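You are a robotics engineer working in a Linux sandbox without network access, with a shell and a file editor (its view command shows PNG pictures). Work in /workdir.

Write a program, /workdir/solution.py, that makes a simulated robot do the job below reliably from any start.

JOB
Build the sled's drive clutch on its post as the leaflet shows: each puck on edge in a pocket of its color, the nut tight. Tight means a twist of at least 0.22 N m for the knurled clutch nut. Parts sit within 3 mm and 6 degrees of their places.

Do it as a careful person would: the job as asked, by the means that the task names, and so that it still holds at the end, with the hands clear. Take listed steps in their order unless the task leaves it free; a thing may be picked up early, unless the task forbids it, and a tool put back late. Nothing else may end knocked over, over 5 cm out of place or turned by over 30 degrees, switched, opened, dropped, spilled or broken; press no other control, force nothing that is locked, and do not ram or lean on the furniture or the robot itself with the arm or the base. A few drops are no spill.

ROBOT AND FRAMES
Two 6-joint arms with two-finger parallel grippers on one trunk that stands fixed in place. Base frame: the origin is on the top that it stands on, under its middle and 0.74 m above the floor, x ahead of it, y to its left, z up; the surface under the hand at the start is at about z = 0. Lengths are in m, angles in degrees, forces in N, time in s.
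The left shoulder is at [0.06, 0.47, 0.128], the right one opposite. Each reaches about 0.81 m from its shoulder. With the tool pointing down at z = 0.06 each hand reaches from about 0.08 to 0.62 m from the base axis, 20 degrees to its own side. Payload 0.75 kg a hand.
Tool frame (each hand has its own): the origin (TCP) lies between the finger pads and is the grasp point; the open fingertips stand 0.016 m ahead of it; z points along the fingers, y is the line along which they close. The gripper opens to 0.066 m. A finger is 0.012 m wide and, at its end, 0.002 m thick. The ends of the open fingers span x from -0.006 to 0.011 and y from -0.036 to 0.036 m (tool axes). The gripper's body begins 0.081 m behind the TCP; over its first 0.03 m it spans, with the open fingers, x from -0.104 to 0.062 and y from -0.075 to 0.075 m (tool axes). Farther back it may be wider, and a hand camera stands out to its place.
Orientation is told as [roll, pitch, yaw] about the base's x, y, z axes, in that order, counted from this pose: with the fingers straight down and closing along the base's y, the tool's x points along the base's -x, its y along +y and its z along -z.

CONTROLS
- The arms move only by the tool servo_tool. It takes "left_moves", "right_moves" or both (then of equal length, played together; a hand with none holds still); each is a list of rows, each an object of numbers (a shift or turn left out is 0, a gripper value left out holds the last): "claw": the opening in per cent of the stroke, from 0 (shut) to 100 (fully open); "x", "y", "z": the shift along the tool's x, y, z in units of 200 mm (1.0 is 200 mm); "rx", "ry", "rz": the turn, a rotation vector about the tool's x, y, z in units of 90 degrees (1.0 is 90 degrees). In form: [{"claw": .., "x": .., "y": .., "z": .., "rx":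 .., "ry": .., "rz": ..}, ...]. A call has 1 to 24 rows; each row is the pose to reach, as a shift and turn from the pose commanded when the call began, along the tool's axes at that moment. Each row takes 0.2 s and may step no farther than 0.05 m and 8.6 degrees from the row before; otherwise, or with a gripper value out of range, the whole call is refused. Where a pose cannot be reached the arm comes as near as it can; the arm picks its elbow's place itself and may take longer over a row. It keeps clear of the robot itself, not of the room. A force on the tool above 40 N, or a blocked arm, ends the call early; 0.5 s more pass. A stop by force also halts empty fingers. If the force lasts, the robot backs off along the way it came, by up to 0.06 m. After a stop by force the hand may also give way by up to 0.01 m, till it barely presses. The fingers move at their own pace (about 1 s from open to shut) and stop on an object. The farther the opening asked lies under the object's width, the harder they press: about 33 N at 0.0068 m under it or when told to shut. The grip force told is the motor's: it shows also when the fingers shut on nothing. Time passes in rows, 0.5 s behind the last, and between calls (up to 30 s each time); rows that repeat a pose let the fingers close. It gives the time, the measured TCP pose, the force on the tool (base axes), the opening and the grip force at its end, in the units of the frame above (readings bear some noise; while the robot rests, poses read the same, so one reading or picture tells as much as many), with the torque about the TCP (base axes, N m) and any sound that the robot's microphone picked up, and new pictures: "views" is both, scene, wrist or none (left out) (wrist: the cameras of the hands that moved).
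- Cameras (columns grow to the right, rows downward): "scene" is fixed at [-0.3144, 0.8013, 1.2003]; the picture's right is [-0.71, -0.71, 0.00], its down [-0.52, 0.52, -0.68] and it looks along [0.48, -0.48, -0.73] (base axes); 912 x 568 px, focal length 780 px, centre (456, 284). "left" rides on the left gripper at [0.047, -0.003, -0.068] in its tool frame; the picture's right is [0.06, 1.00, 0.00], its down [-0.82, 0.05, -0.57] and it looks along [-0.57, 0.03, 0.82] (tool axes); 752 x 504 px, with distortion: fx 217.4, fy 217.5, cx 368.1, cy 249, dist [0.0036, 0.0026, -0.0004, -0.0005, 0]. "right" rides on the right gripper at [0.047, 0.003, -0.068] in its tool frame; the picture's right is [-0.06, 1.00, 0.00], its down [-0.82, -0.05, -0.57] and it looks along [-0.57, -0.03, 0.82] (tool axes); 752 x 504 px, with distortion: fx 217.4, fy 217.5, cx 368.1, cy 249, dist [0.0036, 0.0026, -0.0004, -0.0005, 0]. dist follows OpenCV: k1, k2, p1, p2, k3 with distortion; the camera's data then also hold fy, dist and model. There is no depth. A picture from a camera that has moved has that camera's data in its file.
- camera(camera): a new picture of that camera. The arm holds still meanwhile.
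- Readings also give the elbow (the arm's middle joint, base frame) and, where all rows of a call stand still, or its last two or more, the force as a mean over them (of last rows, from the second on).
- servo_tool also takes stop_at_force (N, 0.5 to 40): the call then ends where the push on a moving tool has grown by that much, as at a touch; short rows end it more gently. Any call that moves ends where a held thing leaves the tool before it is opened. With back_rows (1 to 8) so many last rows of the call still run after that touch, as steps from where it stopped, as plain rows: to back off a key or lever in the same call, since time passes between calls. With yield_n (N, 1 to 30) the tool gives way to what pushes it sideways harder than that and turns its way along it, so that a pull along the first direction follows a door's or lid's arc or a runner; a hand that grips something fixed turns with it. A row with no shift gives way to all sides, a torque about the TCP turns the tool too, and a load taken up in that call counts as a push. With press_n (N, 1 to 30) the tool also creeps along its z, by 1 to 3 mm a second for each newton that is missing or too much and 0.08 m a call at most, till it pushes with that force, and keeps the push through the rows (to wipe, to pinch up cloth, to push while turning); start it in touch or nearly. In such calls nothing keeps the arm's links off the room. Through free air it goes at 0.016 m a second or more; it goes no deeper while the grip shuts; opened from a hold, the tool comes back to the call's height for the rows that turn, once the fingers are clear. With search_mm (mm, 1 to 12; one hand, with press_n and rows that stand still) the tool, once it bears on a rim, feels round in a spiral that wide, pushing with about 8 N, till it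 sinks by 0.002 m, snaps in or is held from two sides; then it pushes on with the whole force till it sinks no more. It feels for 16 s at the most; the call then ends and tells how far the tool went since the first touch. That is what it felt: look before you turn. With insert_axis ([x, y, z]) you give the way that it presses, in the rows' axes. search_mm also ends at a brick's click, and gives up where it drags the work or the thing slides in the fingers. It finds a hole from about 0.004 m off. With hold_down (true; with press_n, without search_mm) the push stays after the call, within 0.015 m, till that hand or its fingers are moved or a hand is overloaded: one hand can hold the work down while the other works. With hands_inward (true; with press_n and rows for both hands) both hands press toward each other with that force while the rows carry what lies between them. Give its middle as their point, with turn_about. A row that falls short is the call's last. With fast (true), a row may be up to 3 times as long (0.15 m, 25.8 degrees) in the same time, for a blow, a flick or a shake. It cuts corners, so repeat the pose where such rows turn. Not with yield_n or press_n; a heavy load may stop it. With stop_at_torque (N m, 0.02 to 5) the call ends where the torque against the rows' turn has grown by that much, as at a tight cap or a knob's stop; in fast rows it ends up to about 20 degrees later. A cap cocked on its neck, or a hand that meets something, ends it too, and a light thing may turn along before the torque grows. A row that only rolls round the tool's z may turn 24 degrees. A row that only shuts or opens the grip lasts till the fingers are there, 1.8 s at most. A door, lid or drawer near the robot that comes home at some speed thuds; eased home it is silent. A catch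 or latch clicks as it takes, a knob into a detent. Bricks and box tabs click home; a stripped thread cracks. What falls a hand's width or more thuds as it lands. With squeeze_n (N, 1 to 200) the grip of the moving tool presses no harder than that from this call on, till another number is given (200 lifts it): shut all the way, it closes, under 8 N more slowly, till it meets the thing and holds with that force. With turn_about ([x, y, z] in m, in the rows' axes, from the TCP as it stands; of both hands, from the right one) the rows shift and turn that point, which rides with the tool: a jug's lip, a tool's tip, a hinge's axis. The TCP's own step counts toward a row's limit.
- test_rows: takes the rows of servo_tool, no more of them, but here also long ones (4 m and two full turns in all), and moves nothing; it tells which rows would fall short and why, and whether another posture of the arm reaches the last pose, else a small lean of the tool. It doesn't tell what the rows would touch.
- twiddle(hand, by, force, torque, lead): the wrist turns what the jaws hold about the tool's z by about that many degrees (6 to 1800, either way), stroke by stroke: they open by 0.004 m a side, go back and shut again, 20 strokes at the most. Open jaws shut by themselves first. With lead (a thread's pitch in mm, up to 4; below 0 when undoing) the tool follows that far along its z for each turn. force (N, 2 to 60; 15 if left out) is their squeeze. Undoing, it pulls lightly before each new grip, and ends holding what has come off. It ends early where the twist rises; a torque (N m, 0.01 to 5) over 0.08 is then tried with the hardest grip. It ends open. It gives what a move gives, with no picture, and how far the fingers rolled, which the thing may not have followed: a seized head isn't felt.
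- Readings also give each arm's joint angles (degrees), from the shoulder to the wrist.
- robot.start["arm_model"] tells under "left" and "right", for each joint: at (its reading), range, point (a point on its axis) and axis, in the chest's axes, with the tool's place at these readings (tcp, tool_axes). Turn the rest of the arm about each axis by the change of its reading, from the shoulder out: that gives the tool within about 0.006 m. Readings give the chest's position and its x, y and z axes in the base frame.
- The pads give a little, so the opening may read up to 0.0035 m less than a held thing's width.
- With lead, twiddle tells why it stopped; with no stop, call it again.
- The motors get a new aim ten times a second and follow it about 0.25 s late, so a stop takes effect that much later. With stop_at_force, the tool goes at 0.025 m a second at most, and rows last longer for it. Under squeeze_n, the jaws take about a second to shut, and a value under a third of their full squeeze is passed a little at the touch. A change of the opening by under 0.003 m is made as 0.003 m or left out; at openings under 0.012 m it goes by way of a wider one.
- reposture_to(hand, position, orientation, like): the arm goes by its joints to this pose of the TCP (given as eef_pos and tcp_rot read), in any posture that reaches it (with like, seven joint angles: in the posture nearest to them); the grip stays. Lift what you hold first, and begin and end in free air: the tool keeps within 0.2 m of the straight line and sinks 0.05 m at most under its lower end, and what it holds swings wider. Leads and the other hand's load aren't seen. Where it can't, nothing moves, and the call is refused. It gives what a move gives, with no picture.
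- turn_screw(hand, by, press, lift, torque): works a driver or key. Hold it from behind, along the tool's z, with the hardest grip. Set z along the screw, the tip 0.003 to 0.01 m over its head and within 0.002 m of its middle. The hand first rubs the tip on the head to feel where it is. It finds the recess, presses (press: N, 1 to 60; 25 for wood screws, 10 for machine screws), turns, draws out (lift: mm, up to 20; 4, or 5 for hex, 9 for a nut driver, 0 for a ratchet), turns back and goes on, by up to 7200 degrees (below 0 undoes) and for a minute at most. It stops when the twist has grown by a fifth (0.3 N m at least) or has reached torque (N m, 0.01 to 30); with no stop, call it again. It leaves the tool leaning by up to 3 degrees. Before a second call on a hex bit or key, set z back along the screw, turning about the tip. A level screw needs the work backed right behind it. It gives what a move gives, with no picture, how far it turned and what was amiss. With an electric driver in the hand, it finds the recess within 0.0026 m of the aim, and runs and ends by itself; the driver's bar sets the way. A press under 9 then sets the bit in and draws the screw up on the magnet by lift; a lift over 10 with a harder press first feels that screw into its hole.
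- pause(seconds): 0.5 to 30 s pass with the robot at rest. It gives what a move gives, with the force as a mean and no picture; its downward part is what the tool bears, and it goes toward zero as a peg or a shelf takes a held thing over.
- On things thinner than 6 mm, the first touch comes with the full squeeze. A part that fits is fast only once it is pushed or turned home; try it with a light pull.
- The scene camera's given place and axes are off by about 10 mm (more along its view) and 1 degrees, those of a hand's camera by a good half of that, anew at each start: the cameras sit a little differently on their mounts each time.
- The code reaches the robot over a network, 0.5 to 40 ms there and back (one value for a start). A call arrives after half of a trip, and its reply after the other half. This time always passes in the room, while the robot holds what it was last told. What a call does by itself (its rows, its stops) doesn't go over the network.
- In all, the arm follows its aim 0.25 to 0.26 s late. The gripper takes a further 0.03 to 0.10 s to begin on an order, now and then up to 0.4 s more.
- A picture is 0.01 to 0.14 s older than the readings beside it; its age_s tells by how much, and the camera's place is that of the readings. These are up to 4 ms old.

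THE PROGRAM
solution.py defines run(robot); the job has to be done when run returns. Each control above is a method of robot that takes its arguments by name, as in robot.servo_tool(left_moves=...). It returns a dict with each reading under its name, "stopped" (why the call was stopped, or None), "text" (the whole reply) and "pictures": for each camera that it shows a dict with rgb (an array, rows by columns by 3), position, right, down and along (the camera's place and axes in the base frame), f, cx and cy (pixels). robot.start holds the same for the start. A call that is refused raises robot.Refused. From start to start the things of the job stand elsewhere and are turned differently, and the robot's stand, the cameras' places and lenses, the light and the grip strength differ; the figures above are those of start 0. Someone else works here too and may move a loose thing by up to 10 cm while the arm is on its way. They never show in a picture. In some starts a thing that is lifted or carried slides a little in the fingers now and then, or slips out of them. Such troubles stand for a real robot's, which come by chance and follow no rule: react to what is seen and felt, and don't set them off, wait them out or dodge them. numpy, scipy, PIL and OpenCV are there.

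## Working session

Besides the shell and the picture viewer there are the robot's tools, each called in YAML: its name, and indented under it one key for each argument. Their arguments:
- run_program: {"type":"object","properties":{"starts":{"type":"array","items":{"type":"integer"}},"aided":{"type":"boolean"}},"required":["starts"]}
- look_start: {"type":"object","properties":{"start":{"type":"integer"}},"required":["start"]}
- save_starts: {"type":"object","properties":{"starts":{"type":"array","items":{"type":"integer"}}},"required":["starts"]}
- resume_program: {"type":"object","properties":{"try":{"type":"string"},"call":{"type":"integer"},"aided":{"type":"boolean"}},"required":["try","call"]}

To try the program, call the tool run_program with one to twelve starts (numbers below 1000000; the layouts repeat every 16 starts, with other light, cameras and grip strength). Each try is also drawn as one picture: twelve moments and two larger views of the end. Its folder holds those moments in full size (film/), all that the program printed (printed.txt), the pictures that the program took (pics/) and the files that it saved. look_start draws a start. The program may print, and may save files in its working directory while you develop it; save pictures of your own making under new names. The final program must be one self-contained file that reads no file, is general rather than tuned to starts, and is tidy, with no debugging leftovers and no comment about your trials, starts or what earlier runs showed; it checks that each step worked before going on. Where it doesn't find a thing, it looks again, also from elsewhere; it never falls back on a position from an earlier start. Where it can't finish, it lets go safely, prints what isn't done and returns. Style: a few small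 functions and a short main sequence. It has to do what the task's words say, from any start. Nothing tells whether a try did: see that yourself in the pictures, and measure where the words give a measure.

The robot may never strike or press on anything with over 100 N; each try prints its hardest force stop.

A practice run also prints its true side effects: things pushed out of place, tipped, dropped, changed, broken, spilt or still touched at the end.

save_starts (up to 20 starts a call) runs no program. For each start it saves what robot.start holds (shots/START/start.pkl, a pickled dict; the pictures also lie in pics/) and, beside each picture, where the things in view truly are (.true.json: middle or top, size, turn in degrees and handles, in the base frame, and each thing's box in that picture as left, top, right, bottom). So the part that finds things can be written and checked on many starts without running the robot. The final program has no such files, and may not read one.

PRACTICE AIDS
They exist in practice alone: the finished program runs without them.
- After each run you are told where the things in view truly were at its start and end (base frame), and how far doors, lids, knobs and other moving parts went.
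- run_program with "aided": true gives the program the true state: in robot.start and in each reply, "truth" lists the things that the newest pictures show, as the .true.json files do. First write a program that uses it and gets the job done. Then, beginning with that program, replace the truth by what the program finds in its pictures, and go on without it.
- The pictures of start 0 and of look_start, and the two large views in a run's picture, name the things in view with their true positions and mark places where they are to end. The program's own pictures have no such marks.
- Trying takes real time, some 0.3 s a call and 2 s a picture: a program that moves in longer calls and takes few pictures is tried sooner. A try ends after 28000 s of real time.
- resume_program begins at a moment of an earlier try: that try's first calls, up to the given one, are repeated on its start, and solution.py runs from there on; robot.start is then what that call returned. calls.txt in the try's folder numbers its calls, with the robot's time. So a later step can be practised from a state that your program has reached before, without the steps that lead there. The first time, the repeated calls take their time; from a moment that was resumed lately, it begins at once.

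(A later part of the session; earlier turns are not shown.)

View /workdir/v/a.png

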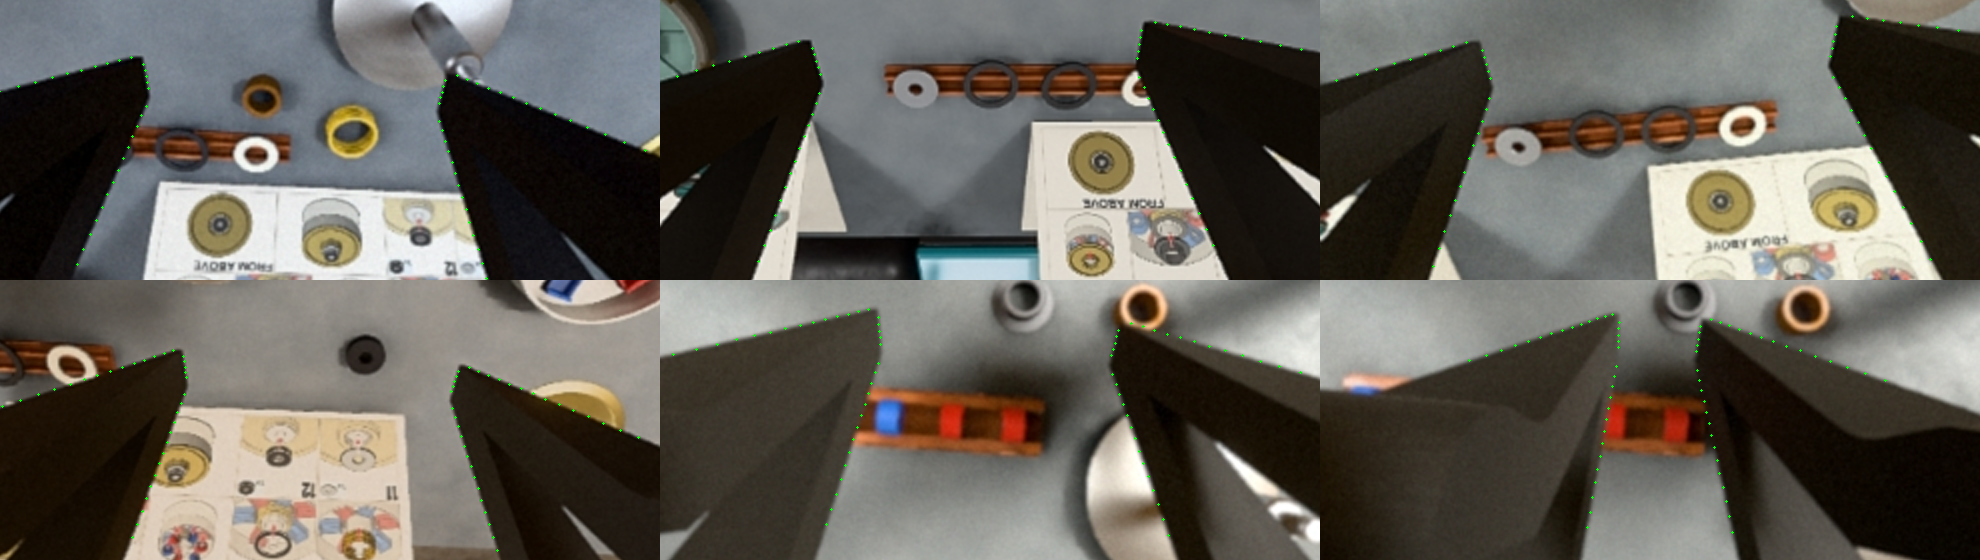

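```bash
cd /workdir; df -h . | tail -1
mkdir -p dev/src; cat > dev/src/10_parts.py <<'E'
"""Builds the sled's drive clutch on its post, in the order of the leaflet.

Every part is a solid of revolution, so it is found and measured by fitting its outline to the edges in a
hand camera's picture. The same fits correct the arms' readings. The left hand does the building; the
right hand brings over what lies beyond the left one's reach.
Poses are 4 x 4 matrices in the base frame. A hand's pose is that of the point between its fingertips,
a part's pose that of the middle of its underside, with z along its axis.
"""
import cv2
import numpy as np
from scipy.optimize import least_squares
from scipy.spatial.transform import Rotation

MM = 0.001
DEG = np.pi / 180
UP = np.array([0.0, 0.0, 1.0])
norm, inv = np.linalg.norm, np.linalg.inv


class Trouble(Exception):
    """A step that could not be done."""


def pose(position=(0, 0, 0), turn=(0, 0, 0)):
    matrix = np.eye(4)
    matrix[:3, :3] = cv2.Rodrigues(np.array(turn, float))[0]
    matrix[:3, 3] = position
    return matrix


def carry(matrix, points):
    return np.asarray(points) @ matrix[:3, :3].T + matrix[:3, 3]


def turn_of(matrix):
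    return Rotation.from_matrix(matrix[:3, :3]).as_rotvec()


def raised(matrix, height):
    return pose(UP * height) @ matrix


def angle_between(a, b):
    return np.arctan2(norm(np.cross(a, b)), np.dot(a, b))


def circle(radius, height, angles):
    return np.stack(np.broadcast_arrays(radius * np.cos(angles), radius * np.sin(angles), height), -1)


# ---------------------------------------------------------------- the parts

class Part:
    """A solid of revolution. Its profile lists (radius, height) in mm: outward, up, then inward."""

    def __init__(self, name, colour, profile, face, grip=None):
        self.name, self.colour = name, colour
        self.profile = np.array(profile, float) * MM
        self.radius, self.height = self.profile.max(0)
        self.face = np.array(face, float) * MM    # inner radius, outer radius and height of its telling face
        self.width, self.depth = np.array(grip or (0, 0)) * MM   # of the grip; depth is from the top
        solid = np.zeros((640, 320), np.uint8)
        cv2.fillPoly(solid, [np.round(self.profile / MM * 4).astype(np.int32) + 2], 1)
        solid[:, :2] = solid[:, 2:3]
        self.solid = cv2.erode(solid, np.ones((3, 3), np.uint8)) > 0

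    def hides(self, points, eye):
        """Which of these points (in its own frame) the part hides from the eye."""
        way = (eye - points) / norm(eye - points, axis=1, keepdims=True)
        reach = np.hypot(2 * self.radius, self.height) + max(0.0, -points[:, 2].min())
        ray = points[:, None] + way[:, None] * np.linspace(0.8 * MM, reach, 90)[:, None]
        row = np.clip(ray[..., 2] * 4 / MM + 2.5, 0, 639).astype(int)
        column = np.clip(np.hypot(ray[..., 0], ray[..., 1]) * 4 / MM + 2.5, 0, 319).astype(int)
        return self.solid[row, column].any(1)

    def outline(self, eye):
        """Points and directions of the rims and flanks that the eye sees, all in the part's frame."""
        points, ways = [], []
        bearing, distance = np.arctan2(eye[1], eye[0]), np.hypot(eye[0], eye[1])
        for (r, h), (r_next, h_next) in zip(self.profile, np.roll(self.profile, -1, 0)):
            if r > 0:
                angles = np.linspace(0, 2 * np.pi, int(20 + r / MM), endpoint=False)
                points.append(circle(r, h, angles))
                ways.append(circle(1, 0, angles + np.pi / 2))
            if r == r_next and h_next - h > 6 * MM and distance > r > 0:
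                for side in (-1, 1):
                    heights = np.linspace(h, h_next, int(6 + (h_next - h) / MM / 4))[1:-1]
                    points.append(circle(r, heights, bearing + side * np.arccos(r / distance)))
                    ways.append(np.tile(UP, (len(heights), 1)))
        points, ways = np.vstack(points), np.vstack(ways)
        seen = ~self.hides(points, eye)
        return points[seen], ways[seen]


def tube(bore, radius, height):
    return [(bore, 0), (radius, 0), (radius, height), (bore, height)]


POST = Part("post", "steel", [(0, 17), (75, 17), (75, 20), (12.5, 31), (12.5, 123), (11, 125), (6, 125), (6, 147),
                              (0, 147)], (25, 75, 20))
BUSHING = Part("bronze bushing", "bronze", [(13, 0), (18, 0), (18, 22), (14.2, 22)], (14.2, 18, 22), (36, 10))
WHITE_WASHER = Part("white thrust washer", "white", tube(12.9, 22, 4), (12.9, 22, 4), (44, 7))
SHEAVE = Part("sliding sheave", "steel", [(13, 0), (20, 0), (75, 12), (75, 52), (72.1, 52), (72.1, 18), (19, 18),
                                         (19, 50), (17.9, 51.5), (13.3, 51.5)], (72, 75, 52), (38, 18))
SEAT = Part("black spring seat", "black", tube(19.8, 27, 4), (19.8, 27, 4), (54, 7))
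SPRING = Part("yellow clutch spring", "yellow", tube(21, 25.5, 22.5), (21, 25.5, 22.5), (51, 12))
RED_PUCK = Part("red clutch puck", "red", tube(0, 14, 16), (7, 14, 16), (16, 12))
BLUE_PUCK = Part("blue clutch puck", "blue", tube(0, 14, 16), (7, 14, 16), (16, 12))
COLLAR = Part("stepped steel collar", "dark steel", [(13, 0), (26, 0), (26, 3.5), (16.2, 3.5), (16.2, 18.5), (13, 18.5)],
              (16.2, 26, 3.5), (33, 10))
COVER = Part("clutch cover", "yellow", [(17, 0), (75, 0), (75, 2), (64.5, 5), (26, 4), (26, 16), (18.1, 16)],
             (26, 75, 2), (52, 9))
STEEL_WASHER = Part("steel clutch washer", "steel", tube(6.6, 22, 4), (6.6, 22, 4), (44, 7))
NUT = Part("knurled clutch nut", "black", tube(6.6, 19, 16), (6.6, 19, 16), (38, 10))
PUCKS = (RED_PUCK, BLUE_PUCK)
E
cat > dev/src/20_view.py <<'E'


# ---------------------------------------------------------------- seeing

FINGER = np.array([(11.3, 18.4, -36), (5.1, 0, 0), (-5.1, 0, 0), (-18.7, 3.75, -36)]) * MM   # outline of a tip
FINGER_ROOT = np.array([(-33, 7.7, -74), (-33, 90, -74), (24, 90, -62), (27, 6, -62), (15, 6, -50)]) * MM


def finger_points(points, opening, side):
    return (points + (0, opening / 2, 0)) * (1, side, 1)


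class View:
    """A hand camera's picture, with the place from which it was taken."""

    def __init__(self, picture, camera, hand, opening):
        self.camera, self.hand, self.opening = camera, hand, opening
        self.focal = np.array([picture["f"], picture.get("fy", picture["f"])])
        self.centre = np.array([picture["cx"], picture["cy"]])
        self.dist = np.array(picture.get("dist", np.zeros(5)), float)
        self.image = cv2.GaussianBlur(np.float32(picture["rgb"]), (0, 0), 0.7)
        light = cv2.GaussianBlur(self.image.mean(2), (0, 0), 1.5)[..., None] + 30
        self.slopes = [cv2.Sobel(self.image, -1, *order, ksize=1) / 2 for order in ((1, 0), (0, 1))]
        self.light = light
        self.clear = np.zeros(self.image.shape[:2], np.float32)
        self.clear[3:-3, 3:-3] = 1

    def mask_fingers(self):
        for side in (-1, 1):
            tip = finger_points(FINGER, self.opening, side)
            root = finger_points(FINGER_ROOT, self.opening, side)
            for corners in (np.vstack([tip, root[:1], tip[1] + 1.8 * (tip[0] - tip[1])]), root):
                hull = cv2.convexHull(np.int32(self.project(carry(self.hand, corners))))
                cv2.fillPoly(self.clear, [hull], 0)
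                cv2.polylines(self.clear, [hull], True, 0, 5)

    @property
    def eye(self):
        return self.camera[:3, 3]

    def project(self, points):
        local = (points - self.eye) @ self.camera[:3, :3]
        depth = np.maximum(local[..., 2], 1e-3)
        x, y = np.clip(local[..., 0] / depth, -4, 4), np.clip(local[..., 1] / depth, -4, 4)
        k1, k2, p1, p2, k3 = self.dist
        r2 = np.minimum(x * x + y * y, 6)
        grow = 1 + r2 * (k1 + r2 * (k2 + r2 * k3))
        bent = [x * grow + 2 * p1 * x * y + p2 * (r2 + 2 * x * x), y * grow + p1 * (r2 + 2 * y * y) + 2 * p2 * x * y]
        return np.stack(bent, -1) * self.focal + self.centre

    def normals(self, points, ways):
        """Where edges show in the picture, and the directions across them."""
        pixels = self.project(points)
        along = self.project(points + 1e-4 * ways) - pixels
        return pixels, along[..., ::-1] * (1, -1) / (norm(along, axis=-1, keepdims=True) + 1e-12)

    def edge_strength(self, pixels, normals):
        """The step in colour across each normal, and the same as a share of the brightness."""
        gx, gy = (sample(slope, pixels) for slope in self.slopes)
        nx, ny = normals[..., :1], normals[..., 1:]
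        across, along = norm(gx * nx + gy * ny, axis=-1), norm(gx * ny - gy * nx, axis=-1)
        return across, np.maximum(across - along, 0) / np.maximum(sample(self.light, pixels), 30)

    def find_edges(self, points, ways, reach):
        """For each model edge, the likeliest picture edge within reach (pixels), and how clear it is."""
        pixels, normals = self.normals(points, ways)
        steps = np.linspace(-reach, reach, int(8 * reach) + 1)
        trail = pixels[:, None] + steps[:, None] * normals[:, None]
        step, share = self.edge_strength(trail, normals[:, None])
        peak = np.zeros(step.shape, bool)
        peak[:, 1:-1] = (step[:, 1:-1] >= step[:, :-2]) & (step[:, 1:-1] > step[:, 2:])
        clearness = peak * share ** 2 / (share ** 2 + 0.04 ** 2) * (sample(self.clear, trail) > 0.99)
        best = (clearness * share ** 0.3 * np.exp(-0.7 * (steps / reach) ** 2)).argmax(1)
        rows = np.arange(len(points))
        around = np.stack([step[rows, np.clip(best + k, 0, len(steps) - 1)] for k in (-3, 0, 3)])
        bend = np.minimum(around[0] - 2 * around[1] + around[2], -1e-3)
        shift = steps[best] + np.clip(0.375 * (around[0] - around[2]) / bend, -0.5, 0.5)
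        return pixels + shift[:, None] * normals, normals, clearness[rows, best]


def sample(image, pixels):
    flat = np.float32(pixels).reshape(len(pixels), -1, 2)
    values = cv2.remap(image, flat[..., 0], flat[..., 1], cv2.INTER_LINEAR)
    return values.reshape(pixels.shape[:-1] + values.shape[2:])


def visible_edges(view, outline, place, covers=()):
    """The outline's edges (own frame) that neither the fingers nor the covering (part, pose) pairs hide."""
    points, ways = outline(carry(inv(place), view.eye))
    seen = sample(view.clear, view.project(carry(place, points))) > 0.99
    for part, where in covers:
        if len(points):
            seen &= ~part.hides(carry(inv(where) @ place, points), carry(inv(where), view.eye))
    return points[seen], ways[seen]


def fit(view, outline, guess, spread, reaches=(4, 2.5, 1.5, 1.5), covers=(), start=None, pivot=(0, 0, 0)):
    """Moves an outline from the guess onto the picture's edges; gives its pose and the share that matches.

    spread tells how far the guess may be off: three shifts and three turns about the pivot, in its own axes.
    """
    to_pivot = pose(pivot)
    offset = inv(guess @ to_pivot) @ (guess if start is None else start) @ to_pivot
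    state, spread = np.r_[offset[:3, 3], turn_of(offset)], np.array(spread, float)

    def placed(x):
        return guess @ to_pivot @ pose(x[:3], x[3:]) @ inv(to_pivot)

    for reach in reaches:
        points, ways = visible_edges(view, outline, placed(state), covers)
        if len(points) < 12:
            return placed(state), 0.0
        found, normals, weight = view.find_edges(carry(placed(state), points), ways @ placed(state)[:3, :3].T, reach)

        def gaps(x):
            return ((view.project(carry(placed(x), points)) - found) * normals).sum(1)

        gap = gaps(state)
        slope = np.stack([(gaps(state + 1e-5 * unit) - gap) / 1e-5 for unit in np.eye(6)], 1)
        change = np.zeros(6)
        for _ in range(5):
            trust = weight / (1 + ((gap + slope @ change) / (0.3 * reach)) ** 2) * 200 / len(points)
            change = -np.linalg.solve(slope.T * trust @ slope + np.diag(spread ** -2),
                                      slope.T * trust @ gap + state / spread ** 2)
        state = state + change
    return placed(state), float(np.mean(weight * np.exp(-(gaps(state) / 0.9) ** 2)))


def best_shift(view, outline, place, shifts, covers=()):
    """The pose, among these shifts of it (base axes), whose outline meets the most edges, and how many."""
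    points, ways = visible_edges(view, outline, place, covers)
    if len(points) < 12:
        return place, 0.0
    keep = slice(None, None, 1 + len(points) // 130)
    points, ways = carry(place, points[keep]), ways[keep] @ place[:3, :3].T
    pixels = view.project(points + shifts[:, None])
    share = view.edge_strength(pixels, view.normals(points, ways)[1])[1]
    score = (share / (share + 0.05) * sample(view.clear, pixels)).mean(1)
    return pose(shifts[score.argmax()]) @ place, score.max()


def grid(*axes):
    """All points of a grid; each axis is given as (half its length, its step)."""
    ticks = [step * np.arange(-round(half / step), round(half / step) + 1) for half, step in axes]
    return np.stack(np.meshgrid(*ticks, indexing="ij"), -1).reshape(-1, len(axes))


def finger_outline(opening):
    shares = np.linspace(0.08, 0.92, 14)[:, None]
    points, ways = [], []
    for side in (-1, 1):
        corners = finger_points(FINGER, opening, side)
        for a, b, at in zip(corners, corners[1:], (shares, shares[2:-2], shares)):
            points.append(a + at * (b - a))
            ways.append(np.tile(b - a, (len(at), 1)) / norm(b - a))
    return lambda eye: (np.vstack(points), np.vstack(ways))
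E
cat > dev/src/30_arm.py <<'E'


# ---------------------------------------------------------------- the arms

UPPER_ARM, FOREARM, WRIST_TO_TCP = 0.3059, 0.3000, 0.1997
TIPS = pose((3 * MM, 0, 16 * MM))            # the fingertips in the tool frame
DOWN = np.diag([-1.0, 1.0, -1.0, 1.0])       # the tool pointing down
LOWEST = np.array([-170, -85, 14, -165, 25, -168]) * DEG
HIGHEST = np.array([170, 79, 160, 165, 123, 168]) * DEG
FULL_OPENING = 0.066


def about(axis, angle):
    return pose(turn=np.eye(3)[axis] * angle)


def hand_pose(position, yaw, lean=0.0):
    """Fingers down, turned by the yaw; with lean they point away from the camera's side."""
    return pose(position) @ about(2, yaw) @ about(1, -lean) @ DOWN


class Arm:
    """One arm. Joints: bearing, upper arm from upright, elbow, forearm roll, wrist pitch, wrist roll."""

    def __init__(self, robot, side):
        self.robot, self.side = robot, side
        self.shoulder = np.array([0.06, 0.47 if side == "left" else -0.47, 0.128])
        self.error = np.zeros(8)       # six joint offsets and two sags, which the readings lack
        self.sightings = []            # what calibrate() goes by
        self.read(robot.start)
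        picture = robot.start["pictures"][side]
        camera = pose(picture["position"])
        camera[:3, :3] = Rotation.from_matrix(np.c_[picture["right"], picture["down"], picture["along"]]).as_matrix()
        self.mount = inv(self.forward(self.joints) @ TIPS) @ camera
        self.command = self.joints + self.friction(self.joints)[0]

    def read(self, reply):
        tool = pose(reply[self.side + "_eef_pos"])
        tool[:3, :3] = Rotation.from_euler("xyz", reply[self.side + "_tcp_rot"], degrees=True).as_matrix()
        self.joints = self.inverse(tool @ DOWN)
        self.opening = reply[self.side + "_opening"]
        self.reply = reply

    def forward(self, q):
        elbow = pose(self.shoulder) @ about(2, q[0]) @ about(1, q[1]) @ pose(UP * UPPER_ARM)
        wrist = elbow @ about(1, q[2]) @ pose(UP * FOREARM)
        return wrist @ about(2, q[3]) @ about(1, q[4]) @ about(2, q[5]) @ pose(UP * WRIST_TO_TCP)

    def inverse(self, tool):
        """The joints for a tool pose; beyond reach, the elbow comes out straight."""
        x, y, z = carry(tool, -UP * WRIST_TO_TCP) - self.shoulder
        elbow = np.arccos(np.clip((x * x + y * y + z * z - UPPER_ARM ** 2 - FOREARM ** 2)
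                                  / (2 * UPPER_ARM * FOREARM), -1, 1))
        bearing = np.arctan2(y, x)
        upper = np.arctan2(np.hypot(x, y), z) - np.arctan2(FOREARM * np.sin(elbow), UPPER_ARM + FOREARM * np.cos(elbow))
        wrist = (about(1, -upper - elbow) @ about(2, -bearing) @ tool)[:3, :3]
        return np.array([bearing, upper, elbow, np.arctan2(wrist[1, 2], wrist[0, 2]),
                         np.arccos(np.clip(wrist[2, 2], -1, 1)), np.arctan2(wrist[2, 1], -wrist[2, 0])])

    @staticmethod
    def levers(q):
        """How hard the arm's weight turns the shoulder and the elbow."""
        return 1.5 * np.sin(q[1]) + np.sin(q[1] + q[2]), np.sin(q[1] + q[2])

    def friction(self, q):
        """The middle and half the width of the band in which a command doesn't move each joint."""
        half = np.array([0.2, 0.25 + 0.42 * abs(self.levers(q)[0]), 0.38, 0.15, 0.27, 0.22]) * DEG
        return half * (0, -1, -1, 0, 0, 0), half

    def bend(self, q, error):
        return error[:6] + np.r_[0, error[6:] * self.levers(q), 0, 0, 0]

    def hand_at(self, q, error=None):
        return self.forward(q + self.bend(q, self.error if error is None else error)) @ TIPS

    @property
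    def hand(self):
        return self.hand_at(self.joints)

    def joints_for(self, hand):
        true = self.inverse(hand @ inv(TIPS))
        return true - self.bend(true - self.bend(true, self.error), self.error)

    def reaches(self, hand):
        q = self.joints_for(hand)
        return bool(np.all(q > LOWEST) and np.all(q < HIGHEST) and self.inverse(hand @ inv(TIPS))[2] > 0)

    def within_reach(self, hand):
        """The pose, drawn toward the shoulder if the arm would have to stretch for it."""
        x, y, z = carry(hand @ inv(TIPS), -UP * WRIST_TO_TCP) - self.shoulder
        elbow = LOWEST[2] + self.error[2] + self.error[7]
        limit = np.sqrt(UPPER_ARM ** 2 + FOREARM ** 2 + 2 * UPPER_ARM * FOREARM * np.cos(elbow) - z * z)
        return pose(np.array([x, y, 0]) * min(0, limit / np.hypot(x, y) - 1)) @ hand

    def send(self, commands, claw=None):
        """Plays joint commands as rows; tells whether all of them ran."""
        for first in range(0, len(commands), 20):
            origin, rows = inv(self.forward(self.command)), []
            for self.command in commands[first:first + 20]:
                step = origin @ self.forward(self.command)
                values = np.r_[step[:3, 3] / 0.2, turn_of(step) / (90 * DEG)]
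                rows.append(dict(zip(("x", "y", "z", "rx", "ry", "rz"), values.tolist())))
                if claw is not None:
                    rows[-1]["claw"] = float(np.clip(100 * claw / FULL_OPENING, 0, 100))
            self.read(self.robot.servo_tool(**{self.side + "_moves": rows}))
            if self.reply["stopped"] or "out of reach" in self.reply["text"]:
                self.command = self.joints + self.friction(self.joints)[0]
                return False
        return True

    def follow(self, path, claw=None, touching=False):
        """Takes the joints along a path, leading each by its friction, and leaves them unstrained."""
        commands, last, way = [], self.joints, np.zeros(6)
        for q in path:
            moving = abs(q - last) > 0.03 * DEG
            way, last = np.where(moving, np.sign(q - last), way), np.where(moving, q, last)
            middle, half = self.friction(q)
            commands.append(q + middle + way * half)
        if self.send(commands + [commands[-1]] * 2 + [q + middle], claw) and not touching:
            self.command = self.command - 0.7 * abs(way) * (q - self.joints)

    def line(self, start, goal, step):
        """Joints along the straight way between two poses; the hand turns the way its wrist can."""
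        q_start, q_goal = self.joints_for(start), self.joints_for(goal)
        yaw = (q_goal - q_start) @ (1, 0, 0, 0, 0, -1)
        rest = turn_of(inv(start) @ about(2, -yaw) @ goal)
        count = int(max(norm(goal[:3, 3] - start[:3, 3]) / step, (abs(yaw) + norm(rest)) / (6 * DEG))) + 1
        path = []
        for share in np.arange(1, count + 1) / count:
            hand = about(2, share * yaw) @ start @ pose(turn=share * rest)
            hand[:3, 3] = start[:3, 3] + share * (goal[:3, 3] - start[:3, 3])
            path.append(self.joints_for(self.within_reach(hand)))
        return path

    def move(self, *goals, step=0.022, claw=None, touching=False):
        starts = (self.hand,) + goals
        self.follow([q for a, b in zip(starts, goals) for q in self.line(a, b, step)], claw, touching)

    def settle(self, goal, tolerance=0.6 * MM, height_tolerance=1.5 * MM):
        """Brings the fingertips to the goal; the last bit sideways is left to the light wrist joints."""
        for _ in range(8):
            hand = self.hand
            miss = goal[:3, 3] - hand[:3, 3]
            if abs(miss[2]) > height_tolerance or norm(turn_of(inv(hand) @ goal)) > 1.2 * DEG or norm(miss) > 4 * MM:
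                self.move(goal)
            elif norm(miss[:2]) > tolerance:
                wrist = np.eye(6)[3:5]
                slope = np.array([self.hand_at(self.joints + 1e-4 * unit)[:2, 3] - hand[:2, 3] for unit in wrist]) / 1e-4
                change = np.linalg.lstsq(slope.T, miss[:2], rcond=None)[0]
                self.follow([self.joints + change * (abs(change) > 0.07 * DEG) @ wrist])
            else:
                return

    def set_jaws(self, opening):
        self.send([self.command] * 3, opening)

    def picture(self):
        return self.robot.camera(camera=self.side)["pictures"][self.side]

    def view_of(self, picture, joints):
        hand = self.hand_at(joints)
        view = View(picture, hand @ self.mount, hand, self.opening)
        view.mask_fingers()
        view.joints = joints
        return view

    def look(self):
        return self.view_of(self.picture(), self.joints)

    def find_mount(self, pictures):
        """Finds how the camera sits on the hand: in the mean of several pictures only the fingers are sharp."""
        mean = dict(pictures[0], rgb=np.mean([picture["rgb"] for picture in pictures], 0))
        view, outline = View(mean, self.mount, np.eye(4), self.opening), finger_outline(self.opening)
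        shifts = grid((12 * MM, 0.8 * MM), (12 * MM, 0.8 * MM), (24 * MM, 2 * MM)) @ self.mount[:3, :3].T
        start = best_shift(view, outline, np.eye(4), shifts)[0]
        hand, match = fit(view, outline, np.eye(4), [0.01] * 3 + [0.3 * DEG] * 3, start=start)
        if match < 0.4:
            raise Trouble(f"the {self.side} camera doesn't show the fingers")
        self.mount = inv(hand) @ self.mount

    def note(self, view, part, place, height, landmark=None):
        """Keeps a sighting of a part that is known to stand level at this height, for calibrate()."""
        middle = place @ pose(UP * part.face[2])
        distance = norm(middle[:3, 3] - view.eye)
        spread = 0.5 * MM + 0.3 * distance ** 2 / view.focal[0] / part.radius
        self.sightings.append((view.joints, inv(view.hand) @ middle, height + part.face[2], spread,
                               part.radius > 0.05, landmark))

    def calibrate(self):
        """Finds the joint errors by which sighted parts stand level, at their heights, and stay in one place."""
        def misfit(error):
            rows, landmarks = [error / (np.array([1, 1.5, 1.5, 1.5, 1.5, 1.5, 0.7, 0.7]) * DEG)], {}
            for joints, seen, height, spread, wide, landmark in self.sightings:
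                place = self.hand_at(joints, error) @ seen
                rows.append(np.r_[(place[2, 3] - height) / spread, wide * place[:2, 2] / (spread * 8)])
                if landmark:
                    landmarks.setdefault(landmark, []).append((*place[:2, 3], 1 / spread))
            for places in map(np.array, landmarks.values()):
                middle = np.average(places[:, :2], 0, places[:, 2] ** 2)
                rows.append(((places[:, :2] - middle) * places[:, 2:]).ravel())
            return np.concatenate(rows)
        self.error = least_squares(misfit, self.error, loss="soft_l1", x_scale=DEG, max_nfev=25).x
E
cat > dev/wrap.py <<'E'


# ---- development only
import pickle as _pickle, traceback as _tb, time as _time
np.set_printoptions(precision=2, suppress=True, linewidth=200)
class _Rec:
    def __init__(s, robot):
        s._r = robot; s.Refused = robot.Refused; s.start = robot.start; s.log = []; s.n = 0; s.truth = robot.start.get('truth'); s.t = 0
    def __getattr__(s, name):
        f = getattr(s._r, name)
        def g(**kw):
            r = f(**kw); s.n += 1
            if 'truth' in r: s.truth = r['truth']
            s.t = r.get('time', s.t)
            for p in r.get('pictures', {}).values(): p['index'] = sum(1 for l in s.log if l[2].get('pictures')) + 1
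            s.log.append((name, kw, {k: (v if k != 'pictures' else {c: {a: b for a, b in p.items() if a != 'rgb'} for c, p in v.items()}) for k, v in r.items()}))
            extra = [l for l in r['text'].split('\n') if not l.startswith(('time', 'left_', 'right_', 'chest', 'taken'))]
            if extra or r['stopped']: print('   !!', s.n, name, r['stopped'], extra)
            return r
        return g
_views = []
_view_of = Arm.view_of
def _view_of2(self, picture, joints):
    v = _view_of(self, picture, joints); v.index = picture.get('index')
    _views.append(dict(index=v.index, side=self.side, joints=joints, camera=v.camera, hand=v.hand, opening=v.opening, truth=self.robot.truth, n=self.robot.n))
    return v
Arm.view_of = _view_of2
_run = run
def run(robot):
    global REC
    REC = _Rec(robot); t0 = _time.process_time()
    try: _run(REC)
    except Exception: print(_tb.format_exc())
    print('cpu', round(_time.process_time() - t0), 'calls', REC.n)
    _pickle.dump(dict(log=REC.log, views=_views, start={k: v for k, v in robot.start.items() if k != 'pictures'}), open('log.pkl', 'wb'))
E
cat > dev/exp1.py <<'E'

def true_place(robot, part, k=0):
    t=[t for t in robot.truth if t['name']==part.name][k]
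    return pose(np.r_[t['centre'][:2], t['foot_top_z'][0]])
def run(robot):
    L, R = Arm(robot,'left'), Arm(robot,'right')
    T=[t for t in robot.start['truth'] if 'puck' in t['name']]
    first=max((t['centre'] for t in T),key=lambda c:c[1]); post=pose((first[0]+.045,first[1]+.13,0))
    R.move(hand_pose((.30,-.42,.26),0))
    for arm,spots in ((L,[(.16,.42,0,0),(.40,.50,0,15),(.33,.25,0,15),(.17,.15,0,0)]),(R,[(.17,-.35,0,0),(.42,-.35,0,15),(.36,-.13,0,15),(.17,-.1,0,0)])):
        shots=[]
        for x,y,yaw,lean in spots:
            arm.move(hand_pose((x,y,.22),yaw*DEG,lean*DEG)); shots.append((arm.picture(),arm.joints))
        m0=arm.mount; arm.find_mount([s[0] for s in shots]); print('mount',(inv(m0)@arm.mount)[:3,3]*1000,turn_of(inv(m0)@arm.mount)/DEG)
        for s in shots: arm.view_of(*s)
        def close(part,place,key,poses):
            for hp in poses:
                arm.move(hp); v=arm.look()
                st=best_shift(v,part.outline,place,grid((.03,.002),(.03,.002),(.016,.004)))[0]
                pl,m=fit(v,part.outline,place,[.03,.03,.015,4*DEG,4*DEG,1*DEG],(6,4,2.5,1.5,1.5),start=st)
                print(arm.side,part.name,v.index,pl[:3,3]*1000,pl[:2,2]/DEG,round(m,2))
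                if m>.3: arm.note(v,part,pl,0,key); arm.calibrate()
        P=post[:3,3]
        if arm is L:
            close(POST,post,'post',[hand_pose(P+[dx,dy,z],yaw*DEG,lean*DEG) for dx,dy,z,yaw,lean in [(0,0,.19,-50,0),(-.02,0,.17,10,20),(0,.03,.17,-110,15),(-.06,.06,.17,-50,0),(0,0,.165,-50,20)]])
            arm.move(raised(arm.hand,.05))
            for part in (SHEAVE,COVER):
                pl=true_place(robot,part);c=pl[:3,3]
                arm.move(hand_pose(c+[0,0,.21],0)); close(part,pl,part.name,[hand_pose(c+[0,0,.1],0),hand_pose(c+[0,0,.09],-50*DEG,20*DEG)]); arm.move(hand_pose(c+[0,0,.21],0))
        else:
            close(POST,post,'post',[hand_pose(P*[1,0,0]+[dx,y,z],yaw*DEG,lean*DEG) for dx,y,z,yaw,lean in [(-.05,-.05,.2,70,10),(-.1,-.03,.17,30,0)]])
        print('error',arm.error/DEG)
        for part in (BUSHING,SPRING,COLLAR,NUT,WHITE_WASHER,SEAT,STEEL_WASHER):
            pl=true_place(robot,part,-1);c=pl[:3,3];d=c-arm.shoulder;yaw=np.arctan2(d[1],d[0])
            for lean in ((0,) if c[0]<.36 else ())+(20,):
                hp=hand_pose(c+[0,0,part.height+.04],yaw,lean*DEG)
                if arm.reaches(hp) and norm(c[:2]-P[:2])>.11:
                    arm.move(arm.within_reach(raised(hp,.14)));arm.move(hp);n=robot.n;arm.settle(hp);print('settle',robot.n-n,(arm.hand-hp)[:3,3]*1000)
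                    close(part,pl,None,[hp]);arm.move(raised(hp,.14));break
        pl=true_place(robot,RED_PUCK);c=pl[:3,3]*[1,0,0]+[0,-.0 if arm is L else -.12,.075]
        arm.move(raised(hand_pose(c,0),.12));arm.move(hand_pose(c,0));arm.look();arm.move(raised(hand_pose(c,0),.12))
        print('error',arm.error/DEG)
        arm.move(hand_pose((.28,arm.shoulder[1],.25),0))
E
cat dev/src/[123]*.py dev/exp1.py dev/wrap.py > solution.py; python3 -c "import solution"
```

```text
/dev/vda        252G  1.9G   80G   3% /
```

run_program:
  starts: [2]
  aided: true

```text
start 2: the program ran to its end; ended at 294 s after 160 calls; force stops 0; side effects: none; picture: runs/008_start2/film.png
truly, at the start (base frame, m): bronze bushing middle [0.15, 0.157, 0.011], turned -39.0 degrees; white thrust washer middle [0.465, -0.005, 0.016], turned -90.0 degrees; sliding sheave middle [0.327, 0.397, 0.026], turned -27.0 degrees; black spring seat middle [0.465, -0.08, 0.016], turned -90.0 degrees; black spring seat middle [0.465, -0.155, 0.016], turned -90.0 degrees; yellow clutch spring middle [0.173, 0.045, 0.012], turned 29.0 degrees; red clutch puck middle [0.255, -0.005, 0.019], turned -180.0 degrees; blue clutch puck middle [0.255, -0.101, 0.019], turned -180.0 degrees; red clutch puck middle [0.255, -0.053, 0.019], turned -180.0 degrees; blue clutch puck middle [0.255, -0.197, 0.019], turned -180.0 degrees; red clutch puck middle [0.255, -0.149, 0.019], turned -180.0 degrees; blue clutch puck middle [0.255, -0.245, 0.019], turned -180.0 degrees; stepped steel collar middle [0.381, -0.052, 0.009], turned -8.0 degrees; clutch cover middle [0.532, 0.518, 0.008], turned 83.0 degrees; steel clutch washer middle [0.464, -0.236, 0.016], turned -92.0 degrees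; knurled clutch nut middle [0.165, -0.07, 0.008], turned -51.0 degrees
truly, at the end (base frame, m): bronze bushing middle [0.15, 0.157, 0.011], turned -39.0 degrees; white thrust washer middle [0.465, -0.005, 0.016], turned -90.0 degrees; sliding sheave middle [0.327, 0.397, 0.026], turned -27.0 degrees; black spring seat middle [0.465, -0.08, 0.016], turned -90.0 degrees; black spring seat middle [0.465, -0.155, 0.016], turned -90.0 degrees; yellow clutch spring middle [0.173, 0.045, 0.012], turned 29.0 degrees; red clutch puck middle [0.255, -0.005, 0.019], turned -180.0 degrees; blue clutch puck middle [0.255, -0.101, 0.019], turned -180.0 degrees; red clutch puck middle [0.255, -0.053, 0.019], turned -180.0 degrees; blue clutch puck middle [0.255, -0.197, 0.019], turned -180.0 degrees; red clutch puck middle [0.255, -0.149, 0.019], turned -180.0 degrees; blue clutch puck middle [0.255, -0.245, 0.019], turned -180.0 degrees; stepped steel collar middle [0.381, -0.052, 0.009], turned -8.0 degrees; clutch cover middle [0.532, 0.518, 0.008], turned 83.0 degrees; steel clutch washer middle [0.464, -0.236, 0.016], turned -92.0 degrees; knurled clutch nut middle [0.165, -0.07, 0.008], turned -51.0 degrees
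t the tool's z of: [170.0, -170.0]"]
   !! 135 servo_tool None ["right joints allow a turn about the tool's z of: [170.0, -170.0]"]
   !! 136 servo_tool None ["right joints allow a turn about the tool's z of: [170.0, -170.0]"]
settle 4 [0.1  0.17 0.51]
   !! 137 servo_tool None ["right joints allow a turn about the tool's z of: [170.0, -170.0]"]
right white thrust washer 30 [467.85 -10.57  19.15] [-0.23 -0.26] 0.54
   !! 139 servo_tool None ["right joints allow a turn about the tool's z of: [170.0, -170.0]"]
   !! 140 servo_tool None ["right joints allow a turn about the tool's z of: [170.0, -170.0]"]
   !! 141 servo_tool None ["right joints allow a turn about the tool's z of: [170.0, -170.0]"]
   !! 142 servo_tool None ["right joints allow a turn about the tool's z of: [170.0, -170.0]"]
   !! 143 servo_tool None ["right joints allow a turn about the tool's z of: [170.0, -170.0]"]
   !! 144 servo_tool None ["right joints allow a turn about the tool's z of: [170.0, -170.0]"]
   !! 145 servo_tool None ["right joints allow a turn about the tool's z of: [170.0, -170.0]"]
   !! 146 servo_tool None ["right joints allow a turn about the tool's z of: [170.0, -170.0]"]
settle 5 [-0.35 -0.1   0.63]
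   !! 147 servo_tool None ["right joints allow a turn about the tool's z of: [170.0, -170.0]"]
right black spring seat 31 [ 466.43 -161.04   16.51] [ 1.06 -0.18] 0.59
   !! 149 servo_tool None ["right joints allow a turn about the tool's z of: [170.0, -170.0]"]
   !! 150 servo_tool None ["right joints allow a turn about the tool's z of: [170.0, -170.0]"]
   !! 151 servo_tool None ["right joints allow a turn about the tool's z of: [170.0, -170.0]"]
   !! 152 servo_tool None ["right joints allow a turn about the tool's z of: [170.0, -170.0]"]
settle 1 [-0.27 -0.39 -0.38]
   !! 153 servo_tool None ["right joints allow a turn about the tool's z of: [170.0, -170.0]"]
right steel clutch washer 32 [ 464.68 -241.4    15.35] [ 1.37 -1.1 ] 0.55
   !! 155 servo_tool None ["right joints allow a turn about the tool's z of: [170.0, -170.0]"]
   !! 156 servo_tool None ["right joints allow a turn about the tool's z of: [110.0, -230.0]"]
   !! 157 servo_tool None ["right joints allow a turn about the tool's z of: [110.0, -230.0]"]
   !! 159 servo_tool None ["right joints allow a turn about the tool's z of: [110.0, -230.0]"]
error [ 0.    0.61  0.57 -0.93 -0.35  0.15 -0.66 -0.13]
   !! 160 servo_tool None ["right joints allow a turn about the tool's z of: [170.0, -170.0]"]
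cpu 8 calls 160
```

```bash
cd /workdir; cat $(ls -d runs/* | tail -1)/printed.txt
```

```text
   !! 1 servo_tool None ["right joints allow a turn about the tool's z of: [160.0, -180.0]"]
   !! 2 servo_tool None ["left joints allow a turn about the tool's z of: [200.0, -140.0]"]
   !! 4 servo_tool None ["left joints allow a turn about the tool's z of: [160.0, -180.0]"]
   !! 6 servo_tool None ["left joints allow a turn about the tool's z of: [220.0, -120.0]"]
   !! 8 servo_tool None ["left joints allow a turn about the tool's z of: [240.0, -100.0]"]
mount [ 0.19 -1.72 -1.49] [-0.19  0.14  0.06]
   !! 10 servo_tool None ["left joints allow a turn about the tool's z of: [180.0, -170.0]"]
left post 5 [306.35 139.48   2.17] [-0.09 -2.35] 0.69
   !! 12 servo_tool None ["left joints allow a turn about the tool's z of: [250.0, -90.0]"]
left post 6 [306.29 122.2    2.24] [1.16 1.23] 0.63
   !! 14 servo_tool None ["left joints allow a turn about the tool's z of: [120.0, -220.0]"]
   !! 15 servo_tool None ["left joints allow a turn about the tool's z of: [100.0, -240.0]"]
left post 7 [304.8  133.04  -1.68] [-0.77 -2.47] 0.73
   !! 17 servo_tool None ["left joints allow a turn about the tool's z of: [180.0, -160.0]"]
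left post 8 [302.31 127.13   0.23] [ 1.04 -1.36] 0.69
   !! 19 servo_tool None ["left joints allow a turn about the tool's z of: [180.0, -160.0]"]
left post 9 [302.43 126.38   0.03] [ 0.51 -0.56] 0.65
   !! 21 servo_tool None ["left joints allow a turn about the tool's z of: [180.0, -160.0]"]
   !! 22 servo_tool None ["left joints allow a turn about the tool's z of: [190.0, -150.0]"]
   !! 23 servo_tool None ["left joints allow a turn about the tool's z of: [190.0, -160.0]"]
left sliding sheave 10 [331.66 393.57  -3.91] [-0.87  0.01] 0.7
   !! 25 servo_tool None ["left joints allow a turn about the tool's z of: [120.0, -230.0]"]
left sliding sheave 11 [333.44 393.3   -0.43] [-0.27 -0.07] 0.65
   !! 27 servo_tool None ["left joints allow a turn about the tool's z of: [190.0, -160.0]"]
   !! 28 servo_tool None ["left joints allow a turn about the tool's z of: [170.0, -180.0]"]
   !! 29 servo_tool None ["left joints allow a turn about the tool's z of: [170.0, -180.0]"]
left clutch cover 12 [537.66 512.22  -5.03] [-0.   -0.63] 0.59
   !! 31 servo_tool None ["left joints allow a turn about the tool's z of: [100.0, -240.0]"]
left clutch cover 13 [537.28 511.61  -2.12] [ 0.33 -0.4 ] 0.65
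   !! 33 servo_tool None ["left joints allow a turn about the tool's z of: [170.0, -180.0]"]
error [-0.01  0.25 -0.49 -1.86 -0.95  1.38 -0.03  0.22]
   !! 34 servo_tool None ["left joints allow a turn about the tool's z of: [170.0, -170.0]"]
   !! 35 servo_tool None ["left joints allow a turn about the tool's z of: [170.0, -170.0]"]
   !! 36 servo_tool None ["left joints allow a turn about the tool's z of: [170.0, -170.0]"]
   !! 37 servo_tool None ["left joints allow a turn about the tool's z of: [170.0, -170.0]"]
   !! 38 servo_tool None ["left joints allow a turn about the tool's z of: [170.0, -170.0]"]
settle 2 [-0.38  0.16  0.62]
   !! 39 servo_tool None ["left joints allow a turn about the tool's z of: [170.0, -170.0]"]
left bronze bushing 14 [151.5  152.88  -2.3 ] [0.69 0.  ] 0.76
   !! 41 servo_tool None ["left joints allow a turn about the tool's z of: [170.0, -170.0]"]
   !! 42 servo_tool None ["left joints allow a turn about the tool's z of: [170.0, -170.0]"]
   !! 43 servo_tool None ["left joints allow a turn about the tool's z of: [170.0, -170.0]"]
   !! 44 servo_tool None ["left joints allow a turn about the tool's z of: [170.0, -170.0]"]
settle 1 [-0.12 -0.55  0.81]
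   !! 45 servo_tool None ["left joints allow a turn about the tool's z of: [170.0, -170.0]"]
left yellow clutch spring 15 [173.55  41.3    0.71] [-0.6   1.43] 0.58
   !! 47 servo_tool None ["left joints allow a turn about the tool's z of: [170.0, -170.0]"]
   !! 48 servo_tool None ["left joints allow a turn about the tool's z of: [170.0, -170.0]"]
   !! 49 servo_tool None ["left joints allow a turn about the tool's z of: [170.0, -170.0]"]
   !! 50 servo_tool None ["left joints allow a turn about the tool's z of: [170.0, -170.0]"]
   !! 51 servo_tool None ["left joints allow a turn about the tool's z of: [170.0, -170.0]"]
   !! 52 servo_tool None ["left joints allow a turn about the tool's z of: [170.0, -170.0]"]
   !! 53 servo_tool None ["left joints allow a turn about the tool's z of: [170.0, -170.0]"]
   !! 54 servo_tool None ["left joints allow a turn about the tool's z of: [170.0, -170.0]"]
   !! 55 servo_tool None ["left joints allow a turn about the tool's z of: [170.0, -170.0]"]
   !! 56 servo_tool None ["left joints allow a turn about the tool's z of: [170.0, -170.0]"]
   !! 57 servo_tool None ["left joints allow a turn about the tool's z of: [170.0, -170.0]"]
settle 8 [-0.92  2.03 -1.63]
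   !! 58 servo_tool None ["left joints allow a turn about the tool's z of: [170.0, -170.0]"]
left stepped steel collar 16 [380.84 -57.21  -0.05] [0.51 0.16] 0.64
   !! 60 servo_tool None ["left joints allow a turn about the tool's z of: [170.0, -170.0]"]
   !! 61 servo_tool None ["left joints allow a turn about the tool's z of: [170.0, -170.0]"]
   !! 62 servo_tool None ["left joints allow a turn about the tool's z of: [170.0, -170.0]"]
   !! 63 servo_tool None ["left joints allow a turn about the tool's z of: [170.0, -170.0]"]
   !! 64 servo_tool None ["left joints allow a turn about the tool's z of: [170.0, -170.0]"]
   !! 65 servo_tool None ["left joints allow a turn about the tool's z of: [170.0, -170.0]"]
   !! 66 servo_tool None ["left joints allow a turn about the tool's z of: [170.0, -170.0]"]
   !! 67 servo_tool None ["left joints allow a turn about the tool's z of: [170.0, -170.0]"]
   !! 68 servo_tool None ["left joints allow a turn about the tool's z of: [170.0, -170.0]"]
   !! 69 servo_tool None ["left joints allow a turn about the tool's z of: [170.0, -170.0]"]
   !! 70 servo_tool None ["left joints allow a turn about the tool's z of: [170.0, -170.0]"]
settle 8 [ 0.24 -1.41 -0.94]
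   !! 71 servo_tool None ["left joints allow a turn about the tool's z of: [170.0, -170.0]"]
left knurled clutch nut 17 [164.   -73.19  -0.93] [1.9  0.36] 0.64
   !! 73 servo_tool None ["left joints allow a turn about the tool's z of: [170.0, -170.0]"]
   !! 74 servo_tool None ["left joints allow a turn about the tool's z of: [170.0, -170.0]"]
   !! 75 servo_tool None ["left joints allow a turn about the tool's z of: [170.0, -170.0]"]
   !! 76 servo_tool None ["left joints allow a turn about the tool's z of: [170.0, -170.0]"]
   !! 77 servo_tool None ["left joints allow a turn about the tool's z of: [170.0, -170.0]"]
   !! 78 servo_tool None ["left joints allow a turn about the tool's z of: [170.0, -170.0]"]
   !! 79 servo_tool None ["left joints allow a turn about the tool's z of: [170.0, -170.0]"]
   !! 80 servo_tool None ["left joints allow a turn about the tool's z of: [170.0, -170.0]"]
   !! 81 servo_tool None ["left joints allow a turn about the tool's z of: [170.0, -170.0]"]
   !! 82 servo_tool None ["left joints allow a turn about the tool's z of: [170.0, -170.0]"]
   !! 83 servo_tool None ["left joints allow a turn about the tool's z of: [170.0, -170.0]"]
settle 8 [-1.32  1.09 -4.14]
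   !! 84 servo_tool None ["left joints allow a turn about the tool's z of: [170.0, -170.0]"]
left white thrust washer 18 [464.9  -11.06  13.81] [0.25 0.27] 0.65
   !! 86 servo_tool None ["left joints allow a turn about the tool's z of: [170.0, -170.0]"]
   !! 87 servo_tool None ["left joints allow a turn about the tool's z of: [240.0, -100.0]"]
   !! 88 servo_tool None ["left joints allow a turn about the tool's z of: [240.0, -100.0]"]
   !! 90 servo_tool None ["left joints allow a turn about the tool's z of: [240.0, -100.0]"]
error [-0.01  0.05 -0.44 -1.86 -0.93  1.39  0.07  0.24]
   !! 91 servo_tool None ["left joints allow a turn about the tool's z of: [180.0, -160.0]"]
   !! 92 servo_tool None ["left joints allow a turn about the tool's z of: [170.0, -170.0]"]
   !! 93 servo_tool None ["right joints allow a turn about the tool's z of: [120.0, -220.0]"]
   !! 95 servo_tool None ["right joints allow a turn about the tool's z of: [150.0, -190.0]"]
   !! 97 servo_tool None ["right joints allow a turn about the tool's z of: [120.0, -230.0]"]
   !! 99 servo_tool None ["right joints allow a turn about the tool's z of: [100.0, -240.0]"]
mount [-0.18  4.06 -4.43] [ 0.1  -0.19 -0.55]
   !! 101 servo_tool None ["right joints allow a turn about the tool's z of: [180.0, -170.0]"]
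right post 24 [295.52 124.56  -2.53] [1.41 1.6 ] 0.57
   !! 103 servo_tool None ["right joints allow a turn about the tool's z of: [130.0, -210.0]"]
right post 25 [300.28 130.13  -3.02] [1.16 0.15] 0.45
error [ 0.    0.08 -0.03 -0.95 -0.93  0.07 -0.1  -0.01]
   !! 105 servo_tool None ["right joints allow a turn about the tool's z of: [170.0, -170.0]"]
   !! 106 servo_tool None ["right joints allow a turn about the tool's z of: [170.0, -170.0]"]
   !! 107 servo_tool None ["right joints allow a turn about the tool's z of: [170.0, -170.0]"]
   !! 108 servo_tool None ["right joints allow a turn about the tool's z of: [170.0, -170.0]"]
settle 2 [-0.    0.2  -1.43]
   !! 109 servo_tool None ["right joints allow a turn about the tool's z of: [170.0, -170.0]"]
right bronze bushing 26 [156.66 157.15  -6.58] [-0.08 -0.52] 0.58
   !! 111 servo_tool None ["right joints allow a turn about the tool's z of: [170.0, -170.0]"]
   !! 112 servo_tool None ["right joints allow a turn about the tool's z of: [170.0, -170.0]"]
   !! 113 servo_tool None ["right joints allow a turn about the tool's z of: [170.0, -170.0]"]
   !! 114 servo_tool None ["right joints allow a turn about the tool's z of: [170.0, -170.0]"]
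settle 1 [-0.25 -0.29  0.97]
   !! 115 servo_tool None ["right joints allow a turn about the tool's z of: [170.0, -170.0]"]
right yellow clutch spring 27 [177.88  41.64  -0.77] [-0.98  0.04] 0.67
   !! 117 servo_tool None ["right joints allow a turn about the tool's z of: [170.0, -170.0]"]
   !! 118 servo_tool None ["right joints allow a turn about the tool's z of: [170.0, -170.0]"]
   !! 119 servo_tool None ["right joints allow a turn about the tool's z of: [170.0, -170.0]"]
   !! 120 servo_tool None ["right joints allow a turn about the tool's z of: [170.0, -170.0]"]
   !! 121 servo_tool None ["right joints allow a turn about the tool's z of: [170.0, -170.0]"]
settle 2 [-0.11  0.28 -0.04]
   !! 122 servo_tool None ["right joints allow a turn about the tool's z of: [170.0, -170.0]"]
right stepped steel collar 28 [384.43 -57.98   0.41] [0.57 1.47] 0.58
   !! 124 servo_tool None ["right joints allow a turn about the tool's z of: [170.0, -170.0]"]
   !! 125 servo_tool None ["right joints allow a turn about the tool's z of: [170.0, -170.0]"]
   !! 126 servo_tool None ["right joints allow a turn about the tool's z of: [170.0, -170.0]"]
   !! 127 servo_tool None ["right joints allow a turn about the tool's z of: [170.0, -170.0]"]
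settle 1 [ 0.26 -0.03  0.74]
   !! 128 servo_tool None ["right joints allow a turn about the tool's z of: [170.0, -170.0]"]
right knurled clutch nut 29 [168.78 -75.24  -6.47] [0.13 0.4 ] 0.56
   !! 130 servo_tool None ["right joints allow a turn about the tool's z of: [170.0, -170.0]"]
   !! 131 servo_tool None ["right joints allow a turn about the tool's z of: [170.0, -170.0]"]
   !! 132 servo_tool None ["right joints allow a turn about the tool's z of: [170.0, -170.0]"]
   !! 133 servo_tool None ["right joints allow a turn about the tool's z of: [170.0, -170.0]"]
   !! 134 servo_tool None ["right joints allow a turn about the tool's z of: [170.0, -170.0]"]
   !! 135 servo_tool None ["right joints allow a turn about the tool's z of: [170.0, -170.0]"]
   !! 136 servo_tool None ["right joints allow a turn about the tool's z of: [170.0, -170.0]"]
settle 4 [0.1  0.17 0.51]
   !! 137 servo_tool None ["right joints allow a turn about the tool's z of: [170.0, -170.0]"]
right white thrust washer 30 [467.85 -10.57  19.15] [-0.23 -0.26] 0.54
   !! 139 servo_tool None ["right joints allow a turn about the tool's z of: [170.0, -170.0]"]
   !! 140 servo_tool None ["right joints allow a turn about the tool's z of: [170.0, -170.0]"]
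   !! 141 servo_tool None ["right joints allow a turn about the tool's z of: [170.0, -170.0]"]
   !! 142 servo_tool None ["right joints allow a turn about the tool's z of: [170.0, -170.0]"]
   !! 143 servo_tool None ["right joints allow a turn about the tool's z of: [170.0, -170.0]"]
   !! 144 servo_tool None ["right joints allow a turn about the tool's z of: [170.0, -170.0]"]
   !! 145 servo_tool None ["right joints allow a turn about the tool's z of: [170.0, -170.0]"]
   !! 146 servo_tool None ["right joints allow a turn about the tool's z of: [170.0, -170.0]"]
settle 5 [-0.35 -0.1   0.63]
   !! 147 servo_tool None ["right joints allow a turn about the tool's z of: [170.0, -170.0]"]
right black spring seat 31 [ 466.43 -161.04   16.51] [ 1.06 -0.18] 0.59
   !! 149 servo_tool None ["right joints allow a turn about the tool's z of: [170.0, -170.0]"]
   !! 150 servo_tool None ["right joints allow a turn about the tool's z of: [170.0, -170.0]"]
   !! 151 servo_tool None ["right joints allow a turn about the tool's z of: [170.0, -170.0]"]
   !! 152 servo_tool None ["right joints allow a turn about the tool's z of: [170.0, -170.0]"]
settle 1 [-0.27 -0.39 -0.38]
   !! 153 servo_tool None ["right joints allow a turn about the tool's z of: [170.0, -170.0]"]
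right steel clutch washer 32 [ 464.68 -241.4    15.35] [ 1.37 -1.1 ] 0.55
   !! 155 servo_tool None ["right joints allow a turn about the tool's z of: [170.0, -170.0]"]
   !! 156 servo_tool None ["right joints allow a turn about the tool's z of: [110.0, -230.0]"]
   !! 157 servo_tool None ["right joints allow a turn about the tool's z of: [110.0, -230.0]"]
   !! 159 servo_tool None ["right joints allow a turn about the tool's z of: [110.0, -230.0]"]
error [ 0.    0.61  0.57 -0.93 -0.35  0.15 -0.66 -0.13]
   !! 160 servo_tool None ["right joints allow a turn about the tool's z of: [170.0, -170.0]"]
cpu 8 calls 160
```

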